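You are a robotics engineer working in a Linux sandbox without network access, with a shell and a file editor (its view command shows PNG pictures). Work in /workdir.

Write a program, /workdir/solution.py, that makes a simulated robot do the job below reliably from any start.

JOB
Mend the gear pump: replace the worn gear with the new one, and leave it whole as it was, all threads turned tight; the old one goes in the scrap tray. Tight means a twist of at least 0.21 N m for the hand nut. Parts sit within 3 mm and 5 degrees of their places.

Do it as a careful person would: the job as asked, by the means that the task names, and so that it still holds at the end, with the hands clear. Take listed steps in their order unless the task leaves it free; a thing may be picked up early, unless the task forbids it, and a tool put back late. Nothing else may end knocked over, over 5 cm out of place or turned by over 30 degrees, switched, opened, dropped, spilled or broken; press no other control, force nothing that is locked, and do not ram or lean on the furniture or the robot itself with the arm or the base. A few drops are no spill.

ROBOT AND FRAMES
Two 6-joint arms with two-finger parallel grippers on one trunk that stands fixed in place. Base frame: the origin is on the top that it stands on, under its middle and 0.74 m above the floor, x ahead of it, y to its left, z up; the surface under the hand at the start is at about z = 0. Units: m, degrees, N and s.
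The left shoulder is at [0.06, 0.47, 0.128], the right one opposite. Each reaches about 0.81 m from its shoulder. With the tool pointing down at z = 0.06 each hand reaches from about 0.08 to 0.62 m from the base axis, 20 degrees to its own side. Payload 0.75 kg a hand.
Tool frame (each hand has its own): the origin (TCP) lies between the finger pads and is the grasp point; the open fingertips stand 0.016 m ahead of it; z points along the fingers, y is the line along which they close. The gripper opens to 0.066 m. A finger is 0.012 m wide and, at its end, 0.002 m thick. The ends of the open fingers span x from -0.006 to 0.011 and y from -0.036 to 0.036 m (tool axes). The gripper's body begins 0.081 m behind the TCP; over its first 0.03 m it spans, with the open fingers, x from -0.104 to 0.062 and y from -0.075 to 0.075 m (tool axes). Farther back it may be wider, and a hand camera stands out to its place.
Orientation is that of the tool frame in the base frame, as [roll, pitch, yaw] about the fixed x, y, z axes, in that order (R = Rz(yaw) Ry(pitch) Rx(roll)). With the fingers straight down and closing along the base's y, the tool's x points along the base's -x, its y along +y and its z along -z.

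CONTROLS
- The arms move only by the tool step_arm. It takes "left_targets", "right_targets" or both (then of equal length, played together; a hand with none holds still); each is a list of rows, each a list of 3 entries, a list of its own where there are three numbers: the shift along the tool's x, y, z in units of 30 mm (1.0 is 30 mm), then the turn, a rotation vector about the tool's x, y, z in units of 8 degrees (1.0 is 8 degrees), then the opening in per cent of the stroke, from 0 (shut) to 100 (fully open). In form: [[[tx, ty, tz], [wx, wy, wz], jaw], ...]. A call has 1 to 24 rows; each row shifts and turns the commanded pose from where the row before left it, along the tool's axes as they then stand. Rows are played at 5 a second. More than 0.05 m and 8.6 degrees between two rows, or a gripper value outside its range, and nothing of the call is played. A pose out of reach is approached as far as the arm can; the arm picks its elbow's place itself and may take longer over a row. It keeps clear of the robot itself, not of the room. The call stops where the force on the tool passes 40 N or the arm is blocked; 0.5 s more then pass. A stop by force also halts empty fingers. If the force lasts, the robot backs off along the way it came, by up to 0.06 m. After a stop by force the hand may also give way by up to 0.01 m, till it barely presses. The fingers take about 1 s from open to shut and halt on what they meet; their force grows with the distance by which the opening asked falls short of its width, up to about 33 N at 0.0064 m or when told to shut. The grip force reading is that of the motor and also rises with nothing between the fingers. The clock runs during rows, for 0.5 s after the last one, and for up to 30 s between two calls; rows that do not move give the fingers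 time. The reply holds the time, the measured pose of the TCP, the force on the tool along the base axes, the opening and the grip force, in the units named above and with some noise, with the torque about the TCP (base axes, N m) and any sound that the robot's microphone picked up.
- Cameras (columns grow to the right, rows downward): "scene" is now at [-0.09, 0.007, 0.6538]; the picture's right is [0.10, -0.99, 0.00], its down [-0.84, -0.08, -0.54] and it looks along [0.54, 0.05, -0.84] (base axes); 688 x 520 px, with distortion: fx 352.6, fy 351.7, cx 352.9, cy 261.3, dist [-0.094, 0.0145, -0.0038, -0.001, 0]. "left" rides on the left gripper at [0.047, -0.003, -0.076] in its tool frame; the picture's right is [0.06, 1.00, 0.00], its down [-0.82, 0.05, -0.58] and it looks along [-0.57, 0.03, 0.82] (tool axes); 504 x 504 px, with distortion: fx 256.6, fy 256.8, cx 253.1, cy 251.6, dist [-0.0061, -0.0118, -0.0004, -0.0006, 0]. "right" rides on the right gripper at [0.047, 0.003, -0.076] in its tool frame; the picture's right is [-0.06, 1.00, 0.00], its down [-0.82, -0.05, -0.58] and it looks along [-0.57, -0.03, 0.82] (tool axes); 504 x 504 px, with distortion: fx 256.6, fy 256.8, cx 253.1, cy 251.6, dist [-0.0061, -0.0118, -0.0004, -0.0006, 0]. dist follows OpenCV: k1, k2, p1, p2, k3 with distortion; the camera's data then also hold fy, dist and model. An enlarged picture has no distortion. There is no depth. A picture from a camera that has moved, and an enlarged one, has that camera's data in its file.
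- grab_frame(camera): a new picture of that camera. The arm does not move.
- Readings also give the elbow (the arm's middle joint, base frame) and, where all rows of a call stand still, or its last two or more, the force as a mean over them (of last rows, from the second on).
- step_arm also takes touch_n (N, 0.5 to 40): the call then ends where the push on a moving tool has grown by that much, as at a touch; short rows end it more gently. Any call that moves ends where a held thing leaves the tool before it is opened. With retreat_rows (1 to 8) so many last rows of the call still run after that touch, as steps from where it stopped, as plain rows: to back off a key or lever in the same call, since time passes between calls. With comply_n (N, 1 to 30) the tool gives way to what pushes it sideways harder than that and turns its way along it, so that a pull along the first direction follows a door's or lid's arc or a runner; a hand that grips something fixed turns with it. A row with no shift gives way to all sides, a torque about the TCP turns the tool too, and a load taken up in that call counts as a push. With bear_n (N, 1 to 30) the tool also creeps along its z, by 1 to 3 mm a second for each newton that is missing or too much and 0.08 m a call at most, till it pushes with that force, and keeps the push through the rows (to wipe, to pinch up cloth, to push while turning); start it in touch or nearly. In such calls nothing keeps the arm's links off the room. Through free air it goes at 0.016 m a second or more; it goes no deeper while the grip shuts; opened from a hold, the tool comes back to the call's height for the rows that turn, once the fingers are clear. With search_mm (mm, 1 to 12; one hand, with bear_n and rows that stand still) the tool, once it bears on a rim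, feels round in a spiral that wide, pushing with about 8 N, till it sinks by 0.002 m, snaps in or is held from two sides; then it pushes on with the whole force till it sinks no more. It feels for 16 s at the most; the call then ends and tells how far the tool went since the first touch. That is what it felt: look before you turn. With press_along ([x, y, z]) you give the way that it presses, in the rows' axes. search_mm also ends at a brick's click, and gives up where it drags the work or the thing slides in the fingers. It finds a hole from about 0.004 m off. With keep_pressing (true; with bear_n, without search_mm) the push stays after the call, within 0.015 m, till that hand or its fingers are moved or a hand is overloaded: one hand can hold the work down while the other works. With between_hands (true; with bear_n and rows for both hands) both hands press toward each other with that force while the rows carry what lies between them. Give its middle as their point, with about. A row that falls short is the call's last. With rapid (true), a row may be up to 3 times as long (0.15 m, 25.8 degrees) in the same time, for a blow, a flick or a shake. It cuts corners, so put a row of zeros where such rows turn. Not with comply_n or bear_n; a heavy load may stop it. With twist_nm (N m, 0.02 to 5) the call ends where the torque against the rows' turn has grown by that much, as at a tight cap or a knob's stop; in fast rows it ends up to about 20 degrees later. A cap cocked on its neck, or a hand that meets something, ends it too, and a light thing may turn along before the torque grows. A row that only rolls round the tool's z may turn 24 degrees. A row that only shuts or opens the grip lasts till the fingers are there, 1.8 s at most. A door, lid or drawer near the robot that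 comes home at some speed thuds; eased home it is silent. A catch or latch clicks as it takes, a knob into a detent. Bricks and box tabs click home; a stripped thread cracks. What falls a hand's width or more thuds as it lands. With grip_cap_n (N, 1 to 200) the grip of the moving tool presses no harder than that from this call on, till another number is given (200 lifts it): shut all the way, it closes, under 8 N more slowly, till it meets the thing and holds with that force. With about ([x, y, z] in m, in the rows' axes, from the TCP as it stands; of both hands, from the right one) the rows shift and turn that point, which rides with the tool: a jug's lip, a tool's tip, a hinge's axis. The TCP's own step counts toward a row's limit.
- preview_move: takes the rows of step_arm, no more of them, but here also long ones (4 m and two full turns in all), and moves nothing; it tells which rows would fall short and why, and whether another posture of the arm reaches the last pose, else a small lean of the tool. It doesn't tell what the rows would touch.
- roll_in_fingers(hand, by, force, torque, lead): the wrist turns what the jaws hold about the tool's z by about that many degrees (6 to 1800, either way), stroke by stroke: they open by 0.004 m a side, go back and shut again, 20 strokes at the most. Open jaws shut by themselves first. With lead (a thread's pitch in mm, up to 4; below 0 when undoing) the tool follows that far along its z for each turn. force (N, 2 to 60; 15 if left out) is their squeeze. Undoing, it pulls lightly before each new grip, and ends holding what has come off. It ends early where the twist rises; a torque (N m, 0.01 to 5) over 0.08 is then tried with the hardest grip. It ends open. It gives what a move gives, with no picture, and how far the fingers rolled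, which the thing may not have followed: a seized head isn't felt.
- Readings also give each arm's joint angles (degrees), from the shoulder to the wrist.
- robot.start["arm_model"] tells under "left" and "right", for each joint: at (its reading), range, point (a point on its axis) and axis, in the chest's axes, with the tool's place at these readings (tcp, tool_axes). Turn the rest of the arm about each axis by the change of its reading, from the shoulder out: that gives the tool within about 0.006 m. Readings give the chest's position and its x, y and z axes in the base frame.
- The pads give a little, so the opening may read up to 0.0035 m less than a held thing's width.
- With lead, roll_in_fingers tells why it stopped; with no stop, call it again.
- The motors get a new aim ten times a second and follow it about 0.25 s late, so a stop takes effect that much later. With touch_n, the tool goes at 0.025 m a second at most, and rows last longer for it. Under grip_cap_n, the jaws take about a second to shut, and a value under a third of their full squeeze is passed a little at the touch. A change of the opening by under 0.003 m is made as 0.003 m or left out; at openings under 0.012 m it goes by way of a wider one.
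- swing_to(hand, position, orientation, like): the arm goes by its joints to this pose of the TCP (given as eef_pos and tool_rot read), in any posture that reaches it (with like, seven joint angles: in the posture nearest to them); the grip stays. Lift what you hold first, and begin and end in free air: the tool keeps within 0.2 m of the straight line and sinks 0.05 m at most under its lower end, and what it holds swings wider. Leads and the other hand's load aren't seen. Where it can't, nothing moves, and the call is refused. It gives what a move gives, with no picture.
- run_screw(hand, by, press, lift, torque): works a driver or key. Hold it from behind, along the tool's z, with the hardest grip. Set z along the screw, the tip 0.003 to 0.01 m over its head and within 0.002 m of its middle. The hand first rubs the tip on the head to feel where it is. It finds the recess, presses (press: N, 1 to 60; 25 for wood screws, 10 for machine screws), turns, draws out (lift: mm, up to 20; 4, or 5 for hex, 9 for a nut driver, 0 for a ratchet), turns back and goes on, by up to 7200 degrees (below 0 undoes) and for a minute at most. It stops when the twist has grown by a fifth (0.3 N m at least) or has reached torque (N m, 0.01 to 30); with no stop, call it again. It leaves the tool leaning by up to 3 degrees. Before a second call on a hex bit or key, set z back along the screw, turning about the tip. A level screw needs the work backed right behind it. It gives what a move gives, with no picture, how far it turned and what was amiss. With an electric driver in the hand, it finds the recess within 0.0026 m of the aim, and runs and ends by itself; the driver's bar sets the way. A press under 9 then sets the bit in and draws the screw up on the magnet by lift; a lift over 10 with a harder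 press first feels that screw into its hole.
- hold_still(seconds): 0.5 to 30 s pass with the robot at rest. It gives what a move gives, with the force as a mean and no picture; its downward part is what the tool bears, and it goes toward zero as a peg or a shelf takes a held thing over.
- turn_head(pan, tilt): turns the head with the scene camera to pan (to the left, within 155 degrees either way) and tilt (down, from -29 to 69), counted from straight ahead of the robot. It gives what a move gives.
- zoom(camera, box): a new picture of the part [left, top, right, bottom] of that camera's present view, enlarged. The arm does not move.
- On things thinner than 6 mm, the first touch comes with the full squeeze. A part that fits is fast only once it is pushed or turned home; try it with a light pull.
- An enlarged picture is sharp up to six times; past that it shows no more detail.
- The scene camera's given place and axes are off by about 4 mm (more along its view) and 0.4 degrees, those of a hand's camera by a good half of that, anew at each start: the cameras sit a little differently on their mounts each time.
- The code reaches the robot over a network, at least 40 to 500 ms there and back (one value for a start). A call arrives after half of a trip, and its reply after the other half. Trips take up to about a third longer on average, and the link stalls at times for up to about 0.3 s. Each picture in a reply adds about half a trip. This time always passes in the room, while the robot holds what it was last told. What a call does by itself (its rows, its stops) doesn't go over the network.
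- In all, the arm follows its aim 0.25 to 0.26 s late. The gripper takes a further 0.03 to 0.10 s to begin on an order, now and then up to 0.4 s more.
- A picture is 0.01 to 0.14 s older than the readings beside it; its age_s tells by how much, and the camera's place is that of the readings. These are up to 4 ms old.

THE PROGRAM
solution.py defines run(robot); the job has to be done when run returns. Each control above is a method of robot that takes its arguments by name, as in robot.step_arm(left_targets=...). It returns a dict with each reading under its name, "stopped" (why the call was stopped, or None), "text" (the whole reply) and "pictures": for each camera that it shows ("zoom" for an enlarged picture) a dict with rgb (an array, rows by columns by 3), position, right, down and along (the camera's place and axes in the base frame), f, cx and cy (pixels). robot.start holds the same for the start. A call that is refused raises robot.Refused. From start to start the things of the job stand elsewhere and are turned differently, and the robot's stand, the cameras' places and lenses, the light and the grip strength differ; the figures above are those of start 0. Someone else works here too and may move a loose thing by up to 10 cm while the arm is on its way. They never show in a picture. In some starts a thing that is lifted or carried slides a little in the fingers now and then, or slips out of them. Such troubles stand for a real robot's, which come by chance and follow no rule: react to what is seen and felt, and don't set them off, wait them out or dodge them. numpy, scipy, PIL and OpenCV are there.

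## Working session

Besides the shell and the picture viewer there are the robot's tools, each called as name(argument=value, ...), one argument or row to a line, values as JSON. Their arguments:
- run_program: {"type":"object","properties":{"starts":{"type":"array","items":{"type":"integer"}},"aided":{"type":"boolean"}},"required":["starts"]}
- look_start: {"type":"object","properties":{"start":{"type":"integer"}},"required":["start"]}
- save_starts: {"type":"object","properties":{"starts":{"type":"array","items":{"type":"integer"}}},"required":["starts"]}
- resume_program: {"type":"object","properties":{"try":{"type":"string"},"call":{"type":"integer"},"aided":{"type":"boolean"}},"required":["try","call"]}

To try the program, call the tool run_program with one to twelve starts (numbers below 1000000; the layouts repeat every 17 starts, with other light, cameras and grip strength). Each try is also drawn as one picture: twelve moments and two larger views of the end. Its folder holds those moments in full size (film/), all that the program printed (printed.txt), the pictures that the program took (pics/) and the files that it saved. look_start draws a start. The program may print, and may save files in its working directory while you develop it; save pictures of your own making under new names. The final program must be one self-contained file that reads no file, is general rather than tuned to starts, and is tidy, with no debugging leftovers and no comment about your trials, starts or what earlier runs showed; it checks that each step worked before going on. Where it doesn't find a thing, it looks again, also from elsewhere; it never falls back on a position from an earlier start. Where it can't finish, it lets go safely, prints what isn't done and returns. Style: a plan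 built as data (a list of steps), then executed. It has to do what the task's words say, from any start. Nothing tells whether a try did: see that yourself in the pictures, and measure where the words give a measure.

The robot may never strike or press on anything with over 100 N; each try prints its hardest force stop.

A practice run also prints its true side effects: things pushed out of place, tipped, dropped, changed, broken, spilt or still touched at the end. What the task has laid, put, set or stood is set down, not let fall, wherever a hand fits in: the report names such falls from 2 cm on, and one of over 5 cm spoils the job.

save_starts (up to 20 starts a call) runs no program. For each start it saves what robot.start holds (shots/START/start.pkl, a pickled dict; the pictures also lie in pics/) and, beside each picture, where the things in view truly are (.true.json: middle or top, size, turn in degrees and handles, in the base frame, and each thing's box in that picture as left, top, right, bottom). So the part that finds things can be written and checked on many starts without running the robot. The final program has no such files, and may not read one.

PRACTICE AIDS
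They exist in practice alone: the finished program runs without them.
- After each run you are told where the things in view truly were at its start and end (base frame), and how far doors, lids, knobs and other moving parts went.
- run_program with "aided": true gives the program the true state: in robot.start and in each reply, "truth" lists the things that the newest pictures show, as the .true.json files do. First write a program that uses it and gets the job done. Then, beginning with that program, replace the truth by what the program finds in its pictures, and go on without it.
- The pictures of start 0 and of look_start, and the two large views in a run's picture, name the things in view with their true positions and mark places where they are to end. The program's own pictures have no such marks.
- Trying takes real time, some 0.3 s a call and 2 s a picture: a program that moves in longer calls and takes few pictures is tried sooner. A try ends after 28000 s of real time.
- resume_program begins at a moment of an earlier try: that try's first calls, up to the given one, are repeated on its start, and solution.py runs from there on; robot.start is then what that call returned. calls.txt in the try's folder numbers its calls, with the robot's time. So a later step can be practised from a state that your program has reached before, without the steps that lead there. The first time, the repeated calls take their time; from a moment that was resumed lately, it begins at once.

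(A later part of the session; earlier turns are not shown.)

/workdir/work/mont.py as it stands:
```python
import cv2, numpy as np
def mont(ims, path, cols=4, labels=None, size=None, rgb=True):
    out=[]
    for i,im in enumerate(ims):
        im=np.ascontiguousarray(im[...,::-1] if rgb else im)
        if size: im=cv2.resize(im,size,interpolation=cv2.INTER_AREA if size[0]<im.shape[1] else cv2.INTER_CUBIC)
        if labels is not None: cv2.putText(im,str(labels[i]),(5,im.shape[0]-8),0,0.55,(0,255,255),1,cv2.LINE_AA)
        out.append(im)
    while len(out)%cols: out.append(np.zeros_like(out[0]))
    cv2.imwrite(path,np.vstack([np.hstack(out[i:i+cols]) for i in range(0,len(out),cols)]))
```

```bash
cd /workdir; cat src/60_bench.py
```

```text
# ----------------------------------------------------------------------------
# The bench: what is known of the things, and the ways to look for them
# ----------------------------------------------------------------------------

EASY_YAW = 75 * DEG  # here the gripper's long back points away from what stands behind the work


class Bench:
    def __init__(self, robot, arm):
        self.robot, self.arm = robot, arm
        self.eye = HandCamera(robot, arm)
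        self.scene = View(robot.start['pictures']['scene'])
        self.things = loose_things()
        self.pump = None
        self.held = None
        self.grip = None  # the held thing's pose in the tool's frame

    def solids(self, but=None):
        """The shape and pose of all that is known."""
        if self.held:
            self.held.pose = self.arm.pose @ self.grip
        return [(thing.shape, thing.pose) for thing in self.things.values()
                if thing is not but and thing.pose is not None] + [(PUMP, self.pump)] * (but is not PUMP)

    def hiding(self, view, but):
        return [(shape, inv(view.pose) @ pose) for shape, pose in self.solids(but)]

    def room_for(self, tool, jaw, but):
        """How far the hand stays from all that is known."""
        robot = [(ROBOT_POST, np.eye(4)), (ARM_FOOT, shift(*self.arm.pivots[0, :2]))]
        return clearance(apply(tool, hand_points(jaw)), self.solids(but) + robot)

    def in_pump(self, thing):
        """Whether the thing is on its studs or in its pocket, or right over them."""
        return (thing.home is not None and thing.pose is not None
                and norm((self.pump @ thing.home - thing.pose)[:2, 3]) < 6 * MM)

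    def raised(self, thing):
        return (thing.pose - self.pump @ thing.home)[2, 3]

    def travel(self, tool):
        """Takes the tool there, high enough for what it holds to pass over the pump."""
        lowest = apply(self.arm.pose, [0, 0, TIP])[2]
        if self.held:
            lowest = min(lowest, corners_of(self.held.shape, self.arm.pose @ self.grip)[:, 2].min())
        near = norm((tool - self.arm.pose)[:2, 3]) < 12 * MM and abs(self.arm.aim(tool)[2]) < 20 * DEG
        self.arm.travel(tool, 0 if near else STUD_TOP + 18 * MM + self.arm.pose[2, 3] - lowest)

    def best_grasp(self, thing, pose):
        """The tool's pose on a thing that lies so, by room for the hand and ease for the wrist."""
        def cost(tool):
            room = min(self.room_for(tool, thing.jaw, thing), 6 * MM) / MM
            return (wrap(yaw_of(tool) - EASY_YAW) / (60 * DEG)) ** 2 - room

        yaws = np.arange(0, 360, 180 if thing.is_plate else 15) * DEG
        for tool in sorted((pose @ thing.grasp(yaw) for yaw in yaws), key=cost):
            if self.arm.reaches(tool):
                return tool
        raise Trouble('a thing is out of reach')

    # Pictures of the whole area

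    def face_the_work(self):
        way = np.r_[AREA.mean((0, 1)), 0] - self.scene.pose[:3, 3]
        self.robot.turn_head(pan=np.arctan2(way[1], way[0]) / DEG, tilt=np.arctan2(-way[2], norm(way[:2])) / DEG)
        self.scene = View(self.robot.grab_frame(camera='scene')['pictures']['scene'])
        self.scene.mat = mat_tint(self.scene)

    def overview(self):
        box = box_around(self.scene, lifted(AREA[15:-25:20, 30:-20:20].reshape(-1, 2), 0), 0, 0.2)
        return View(self.robot.zoom(camera='scene', box=box)['pictures']['zoom'], self.scene.mat)

    def lookouts(self, near):
        """Pictures of the area from one place after another."""
        yield self.overview()
        for aside in [(0, 0), (0.07, 0.1), (0.07, -0.1), (-0.1, -0.1), (0, 0.18)]:
            tool = downward((*near + aside, 0.22), np.pi / 2)
            if self.arm.reaches(tool) and tool[0, 3] < AREA[..., 0].max() - 0.2:
                self.travel(tool)
                view = self.eye.look()
                view.mat = mat_tint(view)
                yield view
                yield self.overview()

    def free_spot(self, thing):
        """A pose on the bare mat, on the near side of the pump, with room for the fingers."""
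        bare = ndimage.median_filter(MAT.likeness(tints_over(self.overview(), 0)), 3) > 0.25
        room = ndimage.distance_transform_edt(np.pad(bare, 1))[1:-1, 1:-1] * CELL
        places = AREA[::3, ::3].reshape(-1, 2)
        places = places[(places[:, 0] < self.pump[0, 3]) & (norm(places - self.arm.pivots[0, :2]) > 0.19)]
        rim = corners_of(thing.shape[:1], np.eye(4))[::5]
        hand = apply(thing.grasp(), hand_points(thing.jaw + 10 * MM))
        outline = np.vstack([rim, rim * [1, 0, 1], hand[hand[:, 2] < 0.04]])
        options = []
        for yaw in np.array([90, 60, 120, 30] if thing.is_plate else [90]) * DEG:
            cells = (places[:, None] + apply(turn(z=yaw), outline)[:, :2] - AREA[0, 0]) / CELL
            least = ndimage.map_coordinates(room, np.moveaxis(cells, -1, 0), order=0).min(1)
            cost = norm(places - self.pump[:2, 3]) - 8 * np.minimum(least, 18 * MM) + 0.01 * abs(yaw - np.pi / 2)
            options += [(cost[n], *places[n], yaw) for n in np.flatnonzero(least > 6 * MM)]
        for _, x, y, yaw in sorted(options)[:400]:
            tool = level((x, y, 0), yaw) @ thing.grasp()
            room = clearance(apply(level((x, y, 0), yaw), outline), self.solids(thing))
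            if min(room, self.room_for(tool, thing.jaw, thing)) > 12 * MM and self.arm.reaches(tool):
                return level((x, y, 0), yaw + wrap(yaw_of(thing.pose) - yaw_of(self.arm.pose), thing.period or DEG))
        raise Trouble('there is no free place on the mat')

    # The pump

    def whole_pump(self):
        stack = [Prism(113.5, 53.5, 10, (66, 75)), Prism(113.5, 48, 10, (48, 66), shows=''),
                 Prism(42, 22, 3, (75, 87), shows='')]
        return PUMP + stack + [cylinder(28.6, (75, 92.3), (x, 0)) for x in STUDS]

    def pump_in(self, view):
        """The closed pump's pose, going by its two nuts; None if this picture does not show it."""
        shape, fits = self.whole_pump(), []
        nuts = [place for place, _ in patches(view, BLACK, 0.029, 0.087)[:20]]
        for one, other in combinations(nuts, 2):
            way = (one - other) * np.sign(one[1] - other[1] or 1)
            if abs(norm(way) - (STUDS[0] - STUDS[1]) * MM) < 9 * MM:
                guess = level((*(one + other) / 2, 0), np.arctan2(way[1], way[0]))
                fits.append(find_shape(view, shape, [guess @ turn(z=k * DEG) for k in (0, -3, 3)], 8 * MM,
                                       spread(8, 0.1, 0.3, 4), reaches=(3, 2, 1.5, 1.5)))
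        best = max(fits, key=lambda fit: fit.support * (fit.count > 100), default=None)
        if best and best.support > 0.7 and best.count > 100:
            pose = view.pose @ best.pose
            return level((*pose[:2, 3], 0), yaw_of(pose))

    def first_bearings(self):
        """Looks at the closed pump from above. Tells whether it was there."""
        view = self.eye.look()
        self.eye.mat = mat_tint(view)
        guesses = [self.pump @ turn(z=k * DEG) for k in range(-9, 10, 3)]
        fit = find_shape(view, self.whole_pump(), guesses, 0.04, spread(20, 20, 5, 5),
                         reaches=(8, 8, 5, 5, 3, 2, 1.5))
        if fit.support > 0.8:
            self.eye.adopt(view, self.pump, fit)
        return fit.support > 0.8

    def take_bearings(self):
        """Corrects the arm's readings by a picture of the pump, if enough of it shows."""
        view = self.eye.look(corners_of(PUMP, self.pump))
        fit = fit_edges(view, PUMP, inv(view.pose) @ self.pump, self.eye.doubt(self.pump), self.hiding(view, PUMP))
        if fit.support > 0.7 and fit.count > 12:
            self.eye.adopt(view, self.pump, fit)

    # Single things, through the hand's camera

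    def shows_colour(self, view, thing, pose):
        face = thing.shape[0]
        tints = view.tints_at(apply(pose, lifted(face.rim[0] * 0.62, face.top))[None])[0]
        tints = tints[np.isfinite(tints[:, 0])]
        return len(tints) > 5 and np.percentile(thing.colour.likeness(tints), 70) > 0.3

    def recognise(self, thing, guesses, slack, doubt):
        """Looks for the thing within slack of these poses, and notes its pose if it is there."""
        around = np.vstack([corners_of(thing.shape, guess)[::4] for guess in guesses])
        view = self.eye.look(np.vstack([around + [x, y, 0] for x in (slack, -slack) for y in (slack, -slack)]))
        fit = find_shape(view, thing.shape, guesses, slack, doubt, self.hiding(view, thing), glare=0.7)
        found = fit.support > 0.72 and fit.count > 25 and self.shows_colour(view, thing, view.pose @ fit.pose)
        if found:
            thing.pose = view.pose @ fit.pose
        return found

    def seen_in_pump(self, thing):
        """Measures how far a thing stands over its home; the hand is above it."""
        self.take_bearings()
        home = self.pump @ thing.home
        yaw = wrap(yaw_of(thing.pose) - yaw_of(home), 2 * np.pi if thing.period else DEG)
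        for heights in ([max(self.raised(thing), 0)], np.arange(0, thing.entry + 3 * MM, 3 * MM)):
            guesses = [home @ level((0, 0, z), yaw) for z in heights]
            if thing.period and not thing.is_plate:
                guesses = [pose for guess in guesses for pose in thing.turned(guess)]
            if self.recognise(thing, guesses, 2 * MM, spread(0.5, 3, 1.5, 3)):
                return True
        return False

    def seen_near(self, thing, guesses, slack):
        doubt = spread(slack / MM, 2, 1, 5)
        return self.recognise(thing, guesses, slack, doubt)

    def hover_over(self, thing, pose):
        tool = self.best_grasp(thing, pose)
        if not self.held:
            self.arm.jaw = STROKE
        self.travel(shift(z=thing.height - thing.hold[1] + (0.1 if self.held else 0.05)) @ tool)

    def inspect(self, thing, place, yaw):
        """Looks for a thing that rests on the mat at about this place."""
        pose = level((*place, 0), yaw)
        self.hover_over(thing, pose)
        return self.seen_near(thing, thing.turned(pose @ turn(z=-thing.period / 2)), 16 * MM)

    def unexplained(self, view, thing, near):
        """The places of patches in this picture that may be the thing, the likeliest first."""
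        height = thing.shape[0].top * 0.8
        found = patches(view, thing.colour, thing.size, height)
        found.sort(key=lambda patch: -patch[1] / (1 + (norm(patch[0] - near) / 0.2) ** 2))
        places = np.array([place for place, _ in found]).reshape(-1, 2)
        taken = np.zeros(len(places), bool)
        for shape, pose in self.solids(thing):
            for solid in shape:
                taken |= solid.hides(apply(inv(pose), lifted(places, height)), (inv(pose) @ view.pose)[:3, 3], 0)
        return [place for place in places[~taken] if norm(place - near) < 0.32
                and self.arm.reaches(downward((*place, 0.06), EASY_YAW))]

    def locate(self, thing):
        """Ends with the hand over the thing and its pose freshly measured."""
        near, yaw = self.pump[:2, 3], yaw_of(self.pump)
        if self.in_pump(thing):
            self.hover_over(thing, self.pump @ thing.home @ shift(z=min(self.raised(thing), thing.entry)))
            if self.seen_in_pump(thing):
                return
        elif thing.pose is not None:
            near, yaw = thing.pose[:2, 3], yaw_of(thing.pose)
            if self.inspect(thing, near, yaw):
                return
        thing.pose, tried = None, []
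        for view in self.lookouts(near):
            for place in self.unexplained(view, thing, near)[:2]:
                if all(norm(place - earlier) > 10 * MM for earlier in tried):
                    tried.append(place)
                    if self.inspect(thing, place, yaw):
                        return
        raise Trouble('a part is nowhere to be seen')

    def check_grip(self):
        """Measures how the held thing sits in the fingers."""
        thing = self.held
        if abs(self.arm.opening - thing.width) > 4 * MM:
            raise Trouble('the fingers hold nothing')
        tool, pivot = self.arm.pose, shift(z=TIP - 4 * MM)
        slides = [tool @ pivot @ turn(y=pitch * DEG) @ shift(z=z * MM) @ inv(pivot) @ self.grip
                  for pitch in range(-28, 29, 7) for z in (-3, 0, 3, 6)]
        if not (self.recognise(thing, [tool @ self.grip], 3 * MM, spread(1.5, 1, 2, 3))
                or self.recognise(thing, slides, 10 * MM, spread(6, 2, 4, 3))):
            raise Trouble('the held part is not where it should be')
        self.grip = inv(self.arm.pose) @ thing.pose
```

```bash
cd /workdir; cat src/70_fitter.py src/90_plan.py; cat mk work/dev_head.py work/lib.py work/show.py
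```

```text
# ----------------------------------------------------------------------------
# The work. Each step goes on from whatever state it finds, so it can be tried again.
# ----------------------------------------------------------------------------

TIGHT = 0.45  # N m


class Fitter:
    def __init__(self, robot):
        self.arm = Arm(robot)
        self.bench = Bench(robot, self.arm)

    # Taking hold and letting go

    def reach_round(self, thing):
        """Brings the open fingers round a thing that has just been located."""
        arm, bench = self.arm, self.bench
        grasp = inv(thing.pose) @ bench.best_grasp(thing, thing.pose)
        arm.jaw = thing.jaw
        above = shift(z=thing.shape[0].top + 8 * MM - thing.hold[1] if thing.is_plate else 20 * MM)
        if abs(arm.aim(thing.pose @ grasp)[2]) > 30 * DEG:
            bench.travel(shift(z=30 * MM) @ above @ thing.pose @ grasp)
        arm.move(above @ thing.pose @ grasp)
        if not (bench.seen_in_pump(thing) if bench.in_pump(thing) else bench.seen_near(thing, [thing.pose], 5 * MM)):
            raise Trouble('a part is no longer where it was')
        tool = thing.pose @ thing.grasp(wrap(yaw_of(arm.pose) - yaw_of(thing.pose), 2 * np.pi) * (not thing.is_plate)
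                                        + thing.is_plate * yaw_of(grasp))
        if bench.in_pump(thing) or tilt_of(thing.pose) < 4 * DEG and not thing.is_plate:
            tool = downward(tool[:3, 3], yaw_of(tool))
        arm.settle(above @ tool, (1.5, 9, 2, 3), tries=2)
        arm.move(tool, 8 * MM)
        arm.settle(tool, (0.8, 1.1, 0.8, 1.5), tries=2)

    def close_on(self, thing):
        arm = self.arm
        grip = inv(arm.pose) @ thing.pose
        arm.queue_rest()
        arm.queue_jaw(0)
        arm.play()
        if abs(arm.opening - thing.width) > 3 * MM:
            raise Trouble('the fingers did not close on the part')
        self.bench.held, self.bench.grip = thing, grip

    def let_go(self, jaw):
        arm, bench = self.arm, self.bench
        bench.solids()
        bench.held, arm.load = None, 0.0
        arm.queue_rest()
        arm.queue_jaw(jaw)
        arm.play()

    def take(self, thing):
        """Ends with the thing in the fingers, lifted clear."""
        arm, bench = self.arm, self.bench
        if bench.held is not thing:
            bench.locate(thing)
            self.reach_round(thing)
            self.close_on(thing)
        arm.load = thing.weight
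        bench.solids()
        if bench.in_pump(thing):
            rise = thing.entry + 12 * MM - bench.raised(thing)
            axis = (bench.pump @ thing.home - thing.pose)[:2, 3].clip(-MM, MM) / 2
            arm.push(shift(*axis, max(rise, 0)) @ arm.pose, 5 * MM)
        else:
            arm.push(shift(z=20 * MM) @ arm.pose, 7 * MM)
        bench.check_grip()

    def lay_down(self, pose):
        """Sets the held thing down in this pose and rises over it."""
        arm, bench, thing = self.arm, self.bench, self.bench.held
        bench.travel(shift(z=22 * MM) @ pose @ inv(bench.grip))
        bench.check_grip()
        tool = pose @ inv(bench.grip)
        arm.move(shift(z=8 * MM) @ tool, 7 * MM)
        arm.push(shift(z=-6 * MM) @ tool, 2.5 * MM, touch_n=8)
        if abs(arm.opening - thing.width) < 4 * MM and (arm.pose - tool)[2, 3] > 6 * MM:
            raise Trouble('something lies in the way')
        self.let_go(min(thing.jaw + 8 * MM, STROKE))
        arm.move(shift(z=thing.height - thing.hold[1] + 30 * MM) @ arm.pose, 15 * MM)
        if not bench.seen_near(thing, [thing.pose], 8 * MM):
            raise Trouble('a part did not stay where it was set down')

    def recover(self):
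        """After a trouble: keeps a part that is still held, else opens the fingers and rises."""
        arm, bench, thing = self.arm, self.bench, self.bench.held
        arm.rows = []
        if thing and abs(arm.opening - thing.width) < 4 * MM:
            return
        self.let_go(thing.jaw if thing else max(arm.opening + 6 * MM, arm.jaw))
        arm.push(shift(z=max(0.13 - arm.pose[2, 3], 0)) @ arm.pose, 15 * MM)

    # Nuts

    def stroke(self, nut, way, torque=None, pace=None):
        """Turns a nut by the wrist's whole range, clockwise if way is 1. Tells whether it met the torque."""
        arm, bench = self.arm, self.bench
        arm.queue_rest()
        arm.queue_jaw(nut.jaw)
        arm.queue_roll(arm.angles[5] - way * WRIST_END)
        arm.play()
        home = bench.pump @ nut.home
        tool = downward((*home[:2, 3], nut.pose[2, 3] + nut.hold[1] + TIP), yaw_of(arm.pose))
        arm.settle(tool, (1.2, 1.5, 1, 8), tries=2)
        before = arm.angles[5]
        angle = before + way * WRIST_END
        arm.queue_rest()
        arm.queue_jaw(0)
        if way > 0:
            arm.queue(shift(z=-2 * MM) @ arm.command)
        arm.queue_roll(angle, pace)
        played = arm.play(**({'twist_nm': torque} if torque else {}))
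        if abs(arm.opening - nut.width) > 3 * MM:
            raise Trouble('the fingers did not close on the nut')
        height = bench.raised(nut) + (arm.angles[5] - before) / (2 * np.pi) * PITCH
        nut.pose = home @ shift(z=np.clip(height, 0, THREAD))
        return not played

    def unscrew(self, nut):
        arm, bench = self.arm, self.bench
        if bench.held is nut:
            return
        bench.locate(nut)
        if not bench.in_pump(nut):
            return
        self.reach_round(nut)
        needed = (THREAD - bench.raised(nut)) / PITCH * np.pi / WRIST_END
        for done in range(1, 12):
            self.stroke(nut, -1)
            if done > needed - 0.5:
                tool = arm.pose
                arm.push(shift(z=4.5 * MM) @ tool, 2 * MM)
                if (arm.pose - tool)[2, 3] > 2.2 * MM:
                    bench.held, bench.grip = nut, inv(tool) @ nut.pose
                    return
        raise Trouble('the nut does not come off')

    def tighten(self, nut):
        arm, bench = self.arm, self.bench
        bench.locate(nut)
        if not bench.in_pump(nut):
            self.put_in(nut)
        self.reach_round(nut)
        for _ in range(10):
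            slow = bench.raised(nut) < 2 * PITCH
            if self.stroke(nut, 1, TIGHT, 10 * DEG if slow else None):
                break
        else:
            raise Trouble('the nut does not get tight')
        self.let_go(nut.jaw)
        arm.move(shift(z=40 * MM) @ arm.pose, 15 * MM)
        if not bench.seen_in_pump(nut) or bench.raised(nut) > 1.5 * MM:
            raise Trouble('the nut is not down on the cover')

    # The other steps

    def find_pump(self, _):
        arm, bench = self.arm, self.bench
        bench.face_the_work()
        for view in bench.lookouts(AREA.mean((0, 1))):
            bench.pump = bench.pump_in(view)
            if bench.pump is not None:
                arm.jaw = STROKE
                arm.travel(bench.pump @ downward((0, 0, 0.16), np.pi / 2), 0.2)
                if bench.eye.calibrate() and bench.first_bearings():
                    for thing in bench.things.values():
                        thing.pose = None if thing.home is None else bench.pump @ thing.home
                    return
        raise Trouble('the pump is nowhere to be seen')

    def set_aside(self, thing):
        bench = self.bench
        if bench.held is not thing and not bench.in_pump(thing):
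            bench.locate(thing)
            if clearance(corners_of(thing.shape, thing.pose), [(PUMP, bench.pump)]) > 10 * MM:
                return
        self.take(thing)
        self.lay_down(bench.free_spot(thing))

    def tell_gears(self, worn):
        """Finds out in which pocket the worn gear is."""
        bench = self.bench
        drive, new = bench.things['drive gear'], bench.things['new gear']
        for yaw in (0, np.pi / 2):
            bench.travel(bench.pump @ downward((0, 0, 0.125), yaw))
            for pockets in (POCKETS, POCKETS[::-1]):
                for gear, x in zip((drive, worn, new), pockets + pockets[1:]):
                    gear.home = shift(x * MM, 0, 15.3 * MM)
                drive.pose, worn.pose = bench.pump @ drive.home, bench.pump @ worn.home
                if bench.seen_in_pump(worn) and bench.seen_in_pump(drive):
                    return
        raise Trouble('the gears cannot be told apart')

    def scrap(self, gear):
        bench, tray = self.bench, self.bench.things['tray']
        self.take(gear)
        bench.locate(tray)
        tool = bench.best_grasp(tray, tray.pose)
        self.lay_down(level((*tray.pose[:2, 3], TRAY_FLOOR), yaw_of(tool) + yaw_of(gear.pose) - yaw_of(self.arm.pose)))

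    def seat_for(self, thing):
        """The pose in the pump that suits the way the thing is held; a gear's meshes with the drive gear."""
        bench = self.bench
        seat, facing = bench.pump @ thing.home, yaw_of(bench.pump)
        if thing.shape is GEAR:
            drive = bench.things['drive gear']
            seat = seat @ turn(z=thing.period / 2 - yaw_of(inv(bench.pump) @ drive.pose))
            facing += np.pi * (thing.home[0, 3] > 0)
        if thing.shape is NUT:
            seat = seat @ shift(z=THREAD)
        off, period = wrap(facing - yaw_of(seat @ inv(bench.grip))), thing.period or DEG
        return seat @ turn(z=np.round(off / period) * period)

    def lower_to(self, pose):
        """Lowers the held thing to this pose. Tells whether it got there."""
        arm, bench, thing = self.arm, self.bench, self.bench.held
        arm.push(shift(z=-2 * MM) @ pose @ inv(bench.grip), 4 * MM, touch_n=14)
        bench.check_grip()
        return (thing.pose - pose)[2, 3] < 2 * MM and tilt_of(thing.pose) < 4 * DEG

    def put_in(self, thing):
        arm, bench = self.arm, self.bench
        self.take(thing)
        home = bench.pump @ thing.home
        bench.travel(shift(z=STUD_TOP + 12 * MM - home[2, 3] - THREAD * (thing.shape is NUT))
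                     @ self.seat_for(thing) @ inv(bench.grip))
        bench.check_grip()
        if thing.shape is not GEAR:
            bench.take_bearings()
        elif not bench.seen_in_pump(bench.things['drive gear']):
            raise Trouble('the drive gear is not to be seen')
        seat = self.seat_for(thing)
        mouth = shift(z=home[2, 3] + thing.entry - seat[2, 3]) @ seat
        arm.move(shift(z=7 * MM) @ mouth @ inv(bench.grip), 12 * MM)
        for aside in np.array([(0, 0), (0, 0), (0.8, 0), (-0.8, 0), (0, 0.8), (0, -0.8)]) * MM:
            arm.move(shift(*aside, 3 * MM) @ mouth @ inv(bench.grip), 4 * MM)
            bench.take_bearings()
            bench.check_grip()
            arm.settle(shift(*aside, 2.5 * MM) @ mouth @ inv(bench.grip), (0.45, 1.3, 0.6, 0.35),
                       ahead=TIP + thing.hold[1])
            if self.lower_to(shift(*aside, -5 * MM) @ mouth) and self.lower_to(seat):
                break
            arm.push(shift(z=7 * MM) @ mouth @ inv(bench.grip), 5 * MM)
        else:
            raise Trouble('a part does not go in')
        self.let_go(thing.jaw)
        arm.move(shift(z=thing.height - thing.hold[1] + 25 * MM) @ arm.pose, 15 * MM)
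        if not bench.seen_in_pump(thing) or (thing.pose - seat)[2, 3] > 1.5 * MM or tilt_of(thing.pose) > 2.5 * DEG:
            raise Trouble('a part is not down in its place')

    def withdraw(self, _):
        self.arm.jaw = STROKE
        self.bench.travel(self.bench.pump @ downward((0, 0, 0.25)))


# ----------------------------------------------------------------------------
# The plan
# ----------------------------------------------------------------------------

PLAN = [
    ('find the pump', Fitter.find_pump, None),
    ('unscrew the left nut', Fitter.unscrew, 'left nut'),
    ('set the left nut aside', Fitter.set_aside, 'left nut'),
    ('unscrew the right nut', Fitter.unscrew, 'right nut'),
    ('set the right nut aside', Fitter.set_aside, 'right nut'),
    ('lift off the cover', Fitter.set_aside, 'cover'),
    ('lift off the bearing plate', Fitter.set_aside, 'bearing plate'),
    ('lift off the wear plate', Fitter.set_aside, 'wear plate'),
    ('find the worn gear', Fitter.tell_gears, 'worn gear'),
    ('put the worn gear in the scrap tray', Fitter.scrap, 'worn gear'),
    ('put in the new gear', Fitter.put_in, 'new gear'),
    ('put back the wear plate', Fitter.put_in, 'wear plate'),
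    ('put back the bearing plate', Fitter.put_in, 'bearing plate'),
    ('put back the cover', Fitter.put_in, 'cover'),
    ('put the left nut on its stud', Fitter.put_in, 'left nut'),
    ('tighten the left nut', Fitter.tighten, 'left nut'),
    ('put the right nut on its stud', Fitter.put_in, 'right nut'),
    ('tighten the right nut', Fitter.tighten, 'right nut'),
    ('take the hand away', Fitter.withdraw, None),
]
ATTEMPTS = 5


def carry_out(fitter, step, refusal):
    """Tries a step until it has worked. Tells whether it has."""
    words, action, name = step
    for attempt in range(ATTEMPTS):
        try:
            if attempt:
                fitter.recover()
            action(fitter, fitter.bench.things.get(name))
            return True
        except (Trouble, refusal) as trouble:
            print(f'{words}: {trouble}')
    return False


def run(robot):
    fitter = Fitter(robot)
    for number, step in enumerate(PLAN):
        if not carry_out(fitter, step, robot.Refused):
            print('Not done:', '; '.join(words for words, _, _ in PLAN[number:]))
            return
    print('The pump is mended.')
#!/bin/bash
# mk [experiment] : build solution.py
cd /workdir
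if [ -z "$1" ]; then cat src/*.py > solution.py; else cat src/[0-8]*.py work/dev_head.py work/$1.py > solution.py; fi
python3 -m py_compile solution.py && wc -l solution.py


import pickle, os
np.set_printoptions(precision=2, suppress=True, linewidth=170)
def tw(T):
    t=to_twist(T); return np.r_[t[:3]/MM,t[3:]/DEG]
LOG=[]
def keep(tag,view,**k):
    d=dict(view.__dict__); d['rgb']=np.rint(view.rgb).astype(np.uint8); LOG.append(dict(tag=tag,view=d,**k))
def dump(): pickle.dump(LOG,open('log.pkl','wb'))
def truth(r,*names):
    for t in r.get('truth',[]):
        if any(n in t['name'] for n in names) and 'centre' in t: print('   TRUTH',t['name'],t['centre'],t['yaw'],t['tilt'],t['foot_top_z'],t['size'])
def brief(r):
    print('   ',' | '.join(l for l in r['text'].split('\n') if not l.startswith(('right','chest','head','left_elbow','left joints'))))
def setup(robot):
    arm=Arm(robot); eye=HandCamera(robot,arm)
    c=[t for t in robot.start['truth'] if t['name']=='pump cover'][0]['centre']
    P=level((c[0],c[1],0),np.pi/2)
    whole=PUMP+[Prism(113.5,53.5,10,(66,75)),Prism(113.5,48,10,(48,66),shows=''),Prism(42,22,3,(75,87),shows='')]+[cylinder(28.8,(75,92.3),(x,0)) for x in STUDS]
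    arm.move(P@downward((0,0,.2),np.pi/2)); arm.settle(P@downward((0,0,.16),np.pi/2),(3,3,2,2))
    print('calib',eye.calibrate(),eye.mount[:3,3]/MM)
    v=eye.look(); g=inv(v.pose)@P
    a=best_alignment(v,whole,[g@turn(z=a*DEG) for a in (-6,-3,0,3,6)],45)
    f=fit_edges(v,whole,g,spread(20,20,5,5),start=a,reaches=(8,8,5,5,3,2,1.5)); print('first',f.support,tw(inv(g)@f.pose))
    eye.adopt(v,P,f)
    return arm,eye,P
class Proxy:
    """logs every call to calls.log"""
    def __init__(s,robot): s.r=robot; s.start=robot.start; s.Refused=robot.Refused; s.n=0; s.f=open('calls.log','a'); s.arm=None; s.P=np.eye(4); s.t0=time.time()
    def __getattr__(s,name):
        fn=getattr(s.r,name)
        def call(**k):
            r=fn(**k); s.n+=1
            o={a:b for a,b in k.items() if 'targets' not in a}
            line='%d %s %s'%(s.n,name,o or '')
            if 'left_targets' in k:
                rows=k['left_targets']; line+=' rows %d d %s w %s jaw %.1f'%(len(rows),np.sum([x[0] for x in rows],0)*30,np.sum([x[1] for x in rows],0)*8,rows[-1][2]*.66)
            if 'left_eef_pos' in r:
                line+='\n      t %.1f (%.0f) F %s M %s open %.1f grip %.1f q %s'%(r['t'],time.time()-s.t0,np.array(r['left_contact_force']),np.array(r['left_moment']),r['left_opening']*1e3,r['left_grasp_force'],np.array(r['left_joint angles'])[JOINTS])
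                if s.arm:
                    s.arm.note(r); T=inv(s.P)@s.arm.pose; line+=' tip %s yaw %.1f tilt %s'%(apply(T,[0,0,TIP])/MM,yaw_of(T)/DEG,T[:2,2]/DEG)
                if r.get('stopped'): line+='\n      STOP '+r['stopped']
                if r.get('sound'): line+='\n      SOUND '+str(r['sound'])
            s.f.write(line+'\n'); s.f.flush(); s.last=r
            return r
        return call
import glob, sys, pickle
sys.path.insert(0,'/workdir/work')
for f in sorted(glob.glob('/workdir/src/[1-8]*.py')):
    exec(compile(open(f).read(), f, 'exec'))
from mont import mont
np.set_printoptions(precision=2, suppress=True, linewidth=170)
def tw(T):
    t=to_twist(T); return np.r_[t[:3]/MM,t[3:]/DEG]
def draw(view, items, scale=2, others=(), raw=None, gamma=1.0):
    im=view.rgb if raw is None else raw
    im=cv2.resize(((im/255.)**gamma*255).astype(np.uint8),None,fx=scale,fy=scale,interpolation=cv2.INTER_CUBIC)
    for k,(shape,pose) in enumerate(items):
        p,t,o=visible_edges(shape,pose,others)
        px=view.project(apply(pose,p)); px=px[view.shows(px)]
        for u in (px+0.5)*scale-0.5:
            cv2.circle(im,tuple(np.rint(u*16).astype(int)),16,[(0,255,0),(255,0,255),(255,255,0),(0,255,255),(255,80,0)][k%5],-1,cv2.LINE_AA,4)
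    return im
def read_pose(r,h='left'):
    return make_pose(r[h+'_eef_pos'],Rotation.from_euler('xyz',r[h+'_tool_rot'],degrees=True).as_matrix())
def load(d):
    L=pickle.load(open(d+'/log.pkl','rb'))
    for e in L:
        if 'view' in e:
            v=View.__new__(View); v.__dict__.update(e['view']); v.rgb=v.rgb.astype(np.float32); e['view']=v
    return L
def last(k=-1): return sorted(glob.glob('/workdir/runs/*'))[k]
from lib import *
# show.py cols scale tags...   (last run, or RUN env)
import os
L=load(os.environ.get('RUN',last())); cols=int(sys.argv[1]); s=float(sys.argv[2]); tags=sys.argv[3:]
if not tags: print([(i,e['tag']) for i,e in enumerate(L)]); sys.exit()
E=[(i,e) for i,e in enumerate(L) if e['tag'] in tags or str(i) in tags]
def sq(im):
    h,w=im.shape[:2]; return im[:,(w-h)//2:(w-h)//2+h]
mont([sq(((e['view'].rgb/255)**.8*255).astype(np.uint8)) for i,e in E],'work/a.png',cols,[f"{i} {e['tag']}" for i,e in E],(int(504*s),int(504*s)))
```

View /workdir/start0/pics/000_scene.png

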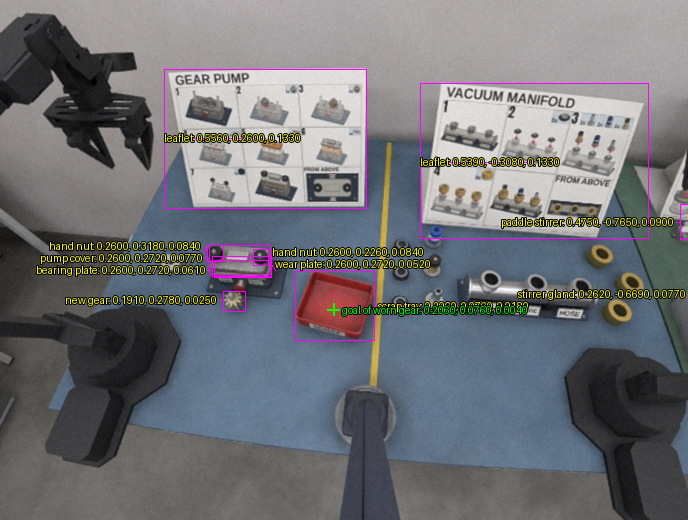

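```bash
cd /workdir; cat work/x4.py; cat work/x5.py; ls runs/012_start3 | head -20; head -c 2500 runs/012_start3/printed.txt
```

```text
T0=time.time()
def run(robot):
  try:
    print(os.getcwd(),os.path.exists("/workdir/NOTES.md")); robot=Proxy(robot); arm,eye,P=setup(robot); robot.arm=arm; robot.P=P; sv=View(robot.start['pictures']['scene'])
    def side(tag,*names):
        r=robot.zoom(camera='scene',box=box_around(sv,apply(arm.pose,[[0,0,.02]]),10,1/5)); keep(tag,View(r['pictures']['zoom'])); truth(r,*names)
    parts={'wear':(WEAR_PLATE,P@shift(z=.048)),'bearing':(BEARING_PLATE,P@shift(z=.056)),'cover':(COVER,P@shift(z=.066)),'n1':(NUT,P@shift(.046,0,.075)),'n2':(NUT,P@shift(-.046,0,.075))}
    def bear(tag,learn=True):
        v=eye.look(corners_of(PUMP,P)); b=v.pose; n=len(arm.sightings)
        f=eye.take_bearings(v,P,list(parts.values())); print('bear',tag,round(f.support,2),f.count,tw(eye.mount@inv(b)@v.pose@inv(eye.mount)),'tip',apply(inv(P)@v.pose@inv(eye.mount),[0,0,TIP])/MM); keep(tag,v,P=P,mount=eye.mount)
        if not learn: del arm.sightings[n:]
        return v
    def roll(to,**o):
        return arm.roll(arm.angles[5]-to*DEG,**o)
    def st(t): print('  ',t,apply(inv(P)@arm.pose,[0,0,TIP])/MM,arm.force,arm.reply['left_moment'],arm.opening,round(arm.angles[5]/DEG),arm.reply['stopped'],arm.reply.get('sound'),arm.reply['t'],round(time.time()-T0))
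    def up(z=.16): T=arm.pose; T[2,3]=z; arm.move(T)
    def park(name,at,grip,jaw):
        G=level((*at,0),np.pi/2)@downward((0,0,grip+TIP),0)
        arm.move(shift(z=.14-G[2,3])@G); arm.move(shift(z=.03)@G); bear('park'); arm.settle(shift(z=.008)@G,(1,1,1,1))
        for z in (4,1,-1,-3): arm.move(shift(z=z*MM)@G,2*MM,free=False); st('down%d'%z)
        arm.set_jaw(jaw); up(.08); parts[name]=(parts[name][0],level((*at,0),np.pi/2)); keep('parked',eye.look(corners_of(*parts[name]))); up()
    bear('a')
    for name,x,at in (('n1',.046,(.33,.40)),('n2',-.046,(.33,.46))):
        G=P@downward((x,0,.084+TIP),0); arm.jaw=.035
        arm.move(shift(z=.03)@G); bear('b'); arm.settle(shift(z=.013)@G,(1,1.5,1,8)); arm.settle(G,(.7,1,1,8),4); roll(-165)
        yaw=yaw_of(inv(P)@arm.pose); z=.075
        for k in range(12):
            arm.settle(P@downward((x,0,z+.009+TIP),yaw),(1.5,1.5,1,8),2)
            arm.set_jaw(0); roll(165); z+=1.146*MM
            if k>=6:
                T=arm.pose
                arm.move(shift(z=.004)@T,2*MM,free=False); st('pull')
                if arm.pose[2,3]-T[2,3]>.002: break
            arm.set_jaw(.035); roll(-165)
        assert arm.opening>.02
        arm.move(shift(z=.02)@T,3*MM,free=False); up(); park(name,at,.009,.045)
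    for name,z,at in (('cover',.066,(.15,.28)),('bearing',.056,(.07,.22)),('wear',.048,(.15,.15))):
        G=P@downward((-.003,0,z+.002+TIP),0); arm.jaw=STROKE
        arm.move(shift(z=.16-G[2,3])@G); bear('over')
        if name!='cover':
            for yaw in (90,180): 
                arm.move(P@downward((0,0,.13),yaw*DEG)); bear('survey')
        arm.move(shift(z=.025)@G); bear('near'); arm.settle(G,tries=4); bear('at'); arm.settle(G,tries=3); st('at')
        arm.set_jaw(0); st('grip'); bear('grip',0)
        for h in range(5,60,5):
            if z+h*MM>.102: break
            arm.move(shift(z=h*MM)@G,2.5*MM,free=False); st('lift')
        parts[name]=(parts[name][0],arm.pose@inv(G)@parts[name][1])
        v=bear('lifted',0); side('lifted',name)
        f=fit_edges(v,parts[name][0],inv(v.pose)@parts[name][1],spread(2,2,3,1)); print('inhand',f.support,tw(inv(parts[name][1])@v.pose@f.pose))
        up(.14); park(name,at,.002,STROKE)
    for d,yaw,ty in (((0,0,.12),0,0),((-.03,0,.11),0,0),((0,0,.12),90,0),((0,.03,.11),90,0),((0,0,.12),180,0),((0,0,.12),-90,0),((.06,0,.12),0,-20)):
        arm.move(P@downward(d,yaw*DEG)@turn(y=ty*DEG)); bear('open'); keep('gears',eye.look(apply(P,[[.035,.02,.05],[-.035,-.02,.05],[.035,-.02,.07],[-.035,.02,.07]])),P=P); truth(robot.hold_still(seconds=.5),'gear')
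    up(); truth(robot.grab_frame(camera='scene'),'gear','plate','cover','nut')
  finally: dump()
def run(robot):
  try:
    robot=Proxy(robot); sv=View(robot.start['pictures']['scene']); tr=robot.start['truth']
    def scene(tag):
        r=robot.zoom(camera='scene',box=box_around(sv,[[0,0,0],[0,.45,0],[.45,.55,0],[.45,-.05,0]],0,1/5)); keep(tag,View(r['pictures']['zoom']),truth=r.get('truth'))
    keep('start',sv,truth=tr); scene('scene0')
    arm,eye,P=setup(robot); robot.arm=arm; robot.P=P
    keep('whole',eye.look(),P=P); scene('scene1')
    def at(n):
        t=[t for t in tr if t['name']==n]
        return np.array(t[0].get('centre',t[0].get('top'))[:2]) if t else None
    g=at('new gear'); t=at('scrap tray')
    if g is not None:
        arm.move(downward((*(g-[0,.02]),.15),np.pi/2)); keep('gear far',eye.look()); keep('gear zoom',eye.look(corners_of(GEAR,level((*g,0)))))
    if t is not None:
        arm.move(downward((*t,.17),np.pi/2)); keep('tray',eye.look())
    print(time.time()-robot.t0,time.ctime())
  finally: dump()
calls.log
calls.txt
film
film.png
log.pkl
pics
printed.txt
solution.py
/workdir/runs/012_start3 True
calib True [ 46.2   -2.16 -75.76]
first 0.9361233480176211 [-7.99 -4.95 -0.39 -2.19  0.88 -0.71]
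bear a 0.99 246 [-0.09 -0.1  -0.02  0.01  0.11  0.02] tip [  5.44   0.44 143.9 ]
bear b 0.94 258 [-0.64  0.31  0.73  0.37 -0.06 -0.02] tip [ 45.71  -1.88 115.42]
   pull [46.78 -0.04 95.71] [ 0.7 -0.4 -9.6] [-0.21, -0.32, -0.04] 0.0281 165 None None 82.4 230
bear park 0.83 129 [-0.44  0.94 -1.81 -0.97 -0.14 -0.01] tip [126.44 -70.23  40.57]
   down4 [128.   -69.78  12.16] [ 1.9 -1.1  5.8] [0.05, 0.33, 0.01] 0.0281 -74 None None 95.8 273
   down1 [127.82 -70.25  11.44] [-3.8  1.6 13.5] [0.01, 0.45, 0.01] 0.0281 -74 None None 97.1 277
   down-1 [127.45 -71.14  11.1 ] [ 1.3  1.5 16.8] [-0.02, 0.5, 0.02] 0.0281 -74 None None 98.4 282
   down-3 [127.52 -71.84  10.34] [-1.1  2.5 18.6] [0.1, 0.57, 0.06] 0.0281 -74 None None 99.8 286
bear b 1.0 105 [ 0.57 -1.17 -1.77  0.07  0.17  0.02] tip [-44.64  -0.59 115.47]
   pull [-45.93  -0.51  95.  ] [ 1.1  1.1 -9.7] [-0.36, -0.18, 0.07] 0.0287 164 None None 181.5 508
bear park 0.82 155 [-3.23  1.1  -1.19 -0.15  0.35  0.08] tip [184.37 -72.88  41.98]
   down4 [187.46 -70.55  12.69] [2.8 0.2 6.6] [-0.02, 0.36, 0.03] 0.0287 -88 None None 195.7 549
   down1 [187.18 -70.57  10.45] [ 4.5  0.7 11.9] [0.02, 0.43, 0.06] 0.0287 -87 None None 197.0 553
   down-1 [187.2  -70.69  10.12] [ 4.7 -1.3 20.5] [0.11, 0.49, 0.01] 0.0287 -87 None None 198.2 557
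   down-3 [187.34 -71.47   9.89] [ 2.7 -0.5 24.2] [0.0, 0.73, 0.0] 0.0287 -87 None None 199.7 560
bear over 0.99 253 [ 0.04  0.39  0.31  0.03  0.2  -0.04] tip [ -4.16  -1.13 144.76]
bear near 1.0 142 [ 0.12 -0.25 -0.63  0.07  0.16  0.04] tip [-3.52  0.76 93.42]
bear at 1.0 54 [-0.13 -0.05 -0.04  0.05  0.11  0.08] tip [-3.7   0.05 68.03]
   at [-2.81 -0.31 68.03] [-2.1  3.4 -0.1] [0.33, 0.18, -0.09] 0.0657 -44 None None 214.0 594
   grip [-3.25 -0.2  68.02] [-3.8  3.9  0. ] [0.23, -0.11, -0.01] 0.0538 -44 None None 215.4 614
bear grip 1.0 56 [-0.15 -0.22 -0.1   0.08  0.03  0.01] tip [-3.49 -0.19 68.14]
   lift [-2.44  0.76 70.43] [  0.   -0.9 -14.7] [-0.31, -0.25, 0.02] 0.0538 -44 None None 217.0 632
   lift [-2.32  0.64 75.3 ] [  0.9  -2.  -16. ] [-0.27, -0.32, -0.01] 0.0538 -44 None None 218.6 637
   lift [-2.57  0.65 80.99] [  2.5  -3.6 -11. ] [0.02, -0.11, 0.01] 0.0538 -44 None None 220.3 642
   lift [-2.18  0.84 85.25] [  1.5  -0.9 -15.3] [-0.29, -0.32, -0.04] 0.0538 -44 None None 221.8 646
   lift [-2.76  0.54 89.4 ] [  0.8  -0.7 -14.7] [-0.21, -0.29, -0.0
```

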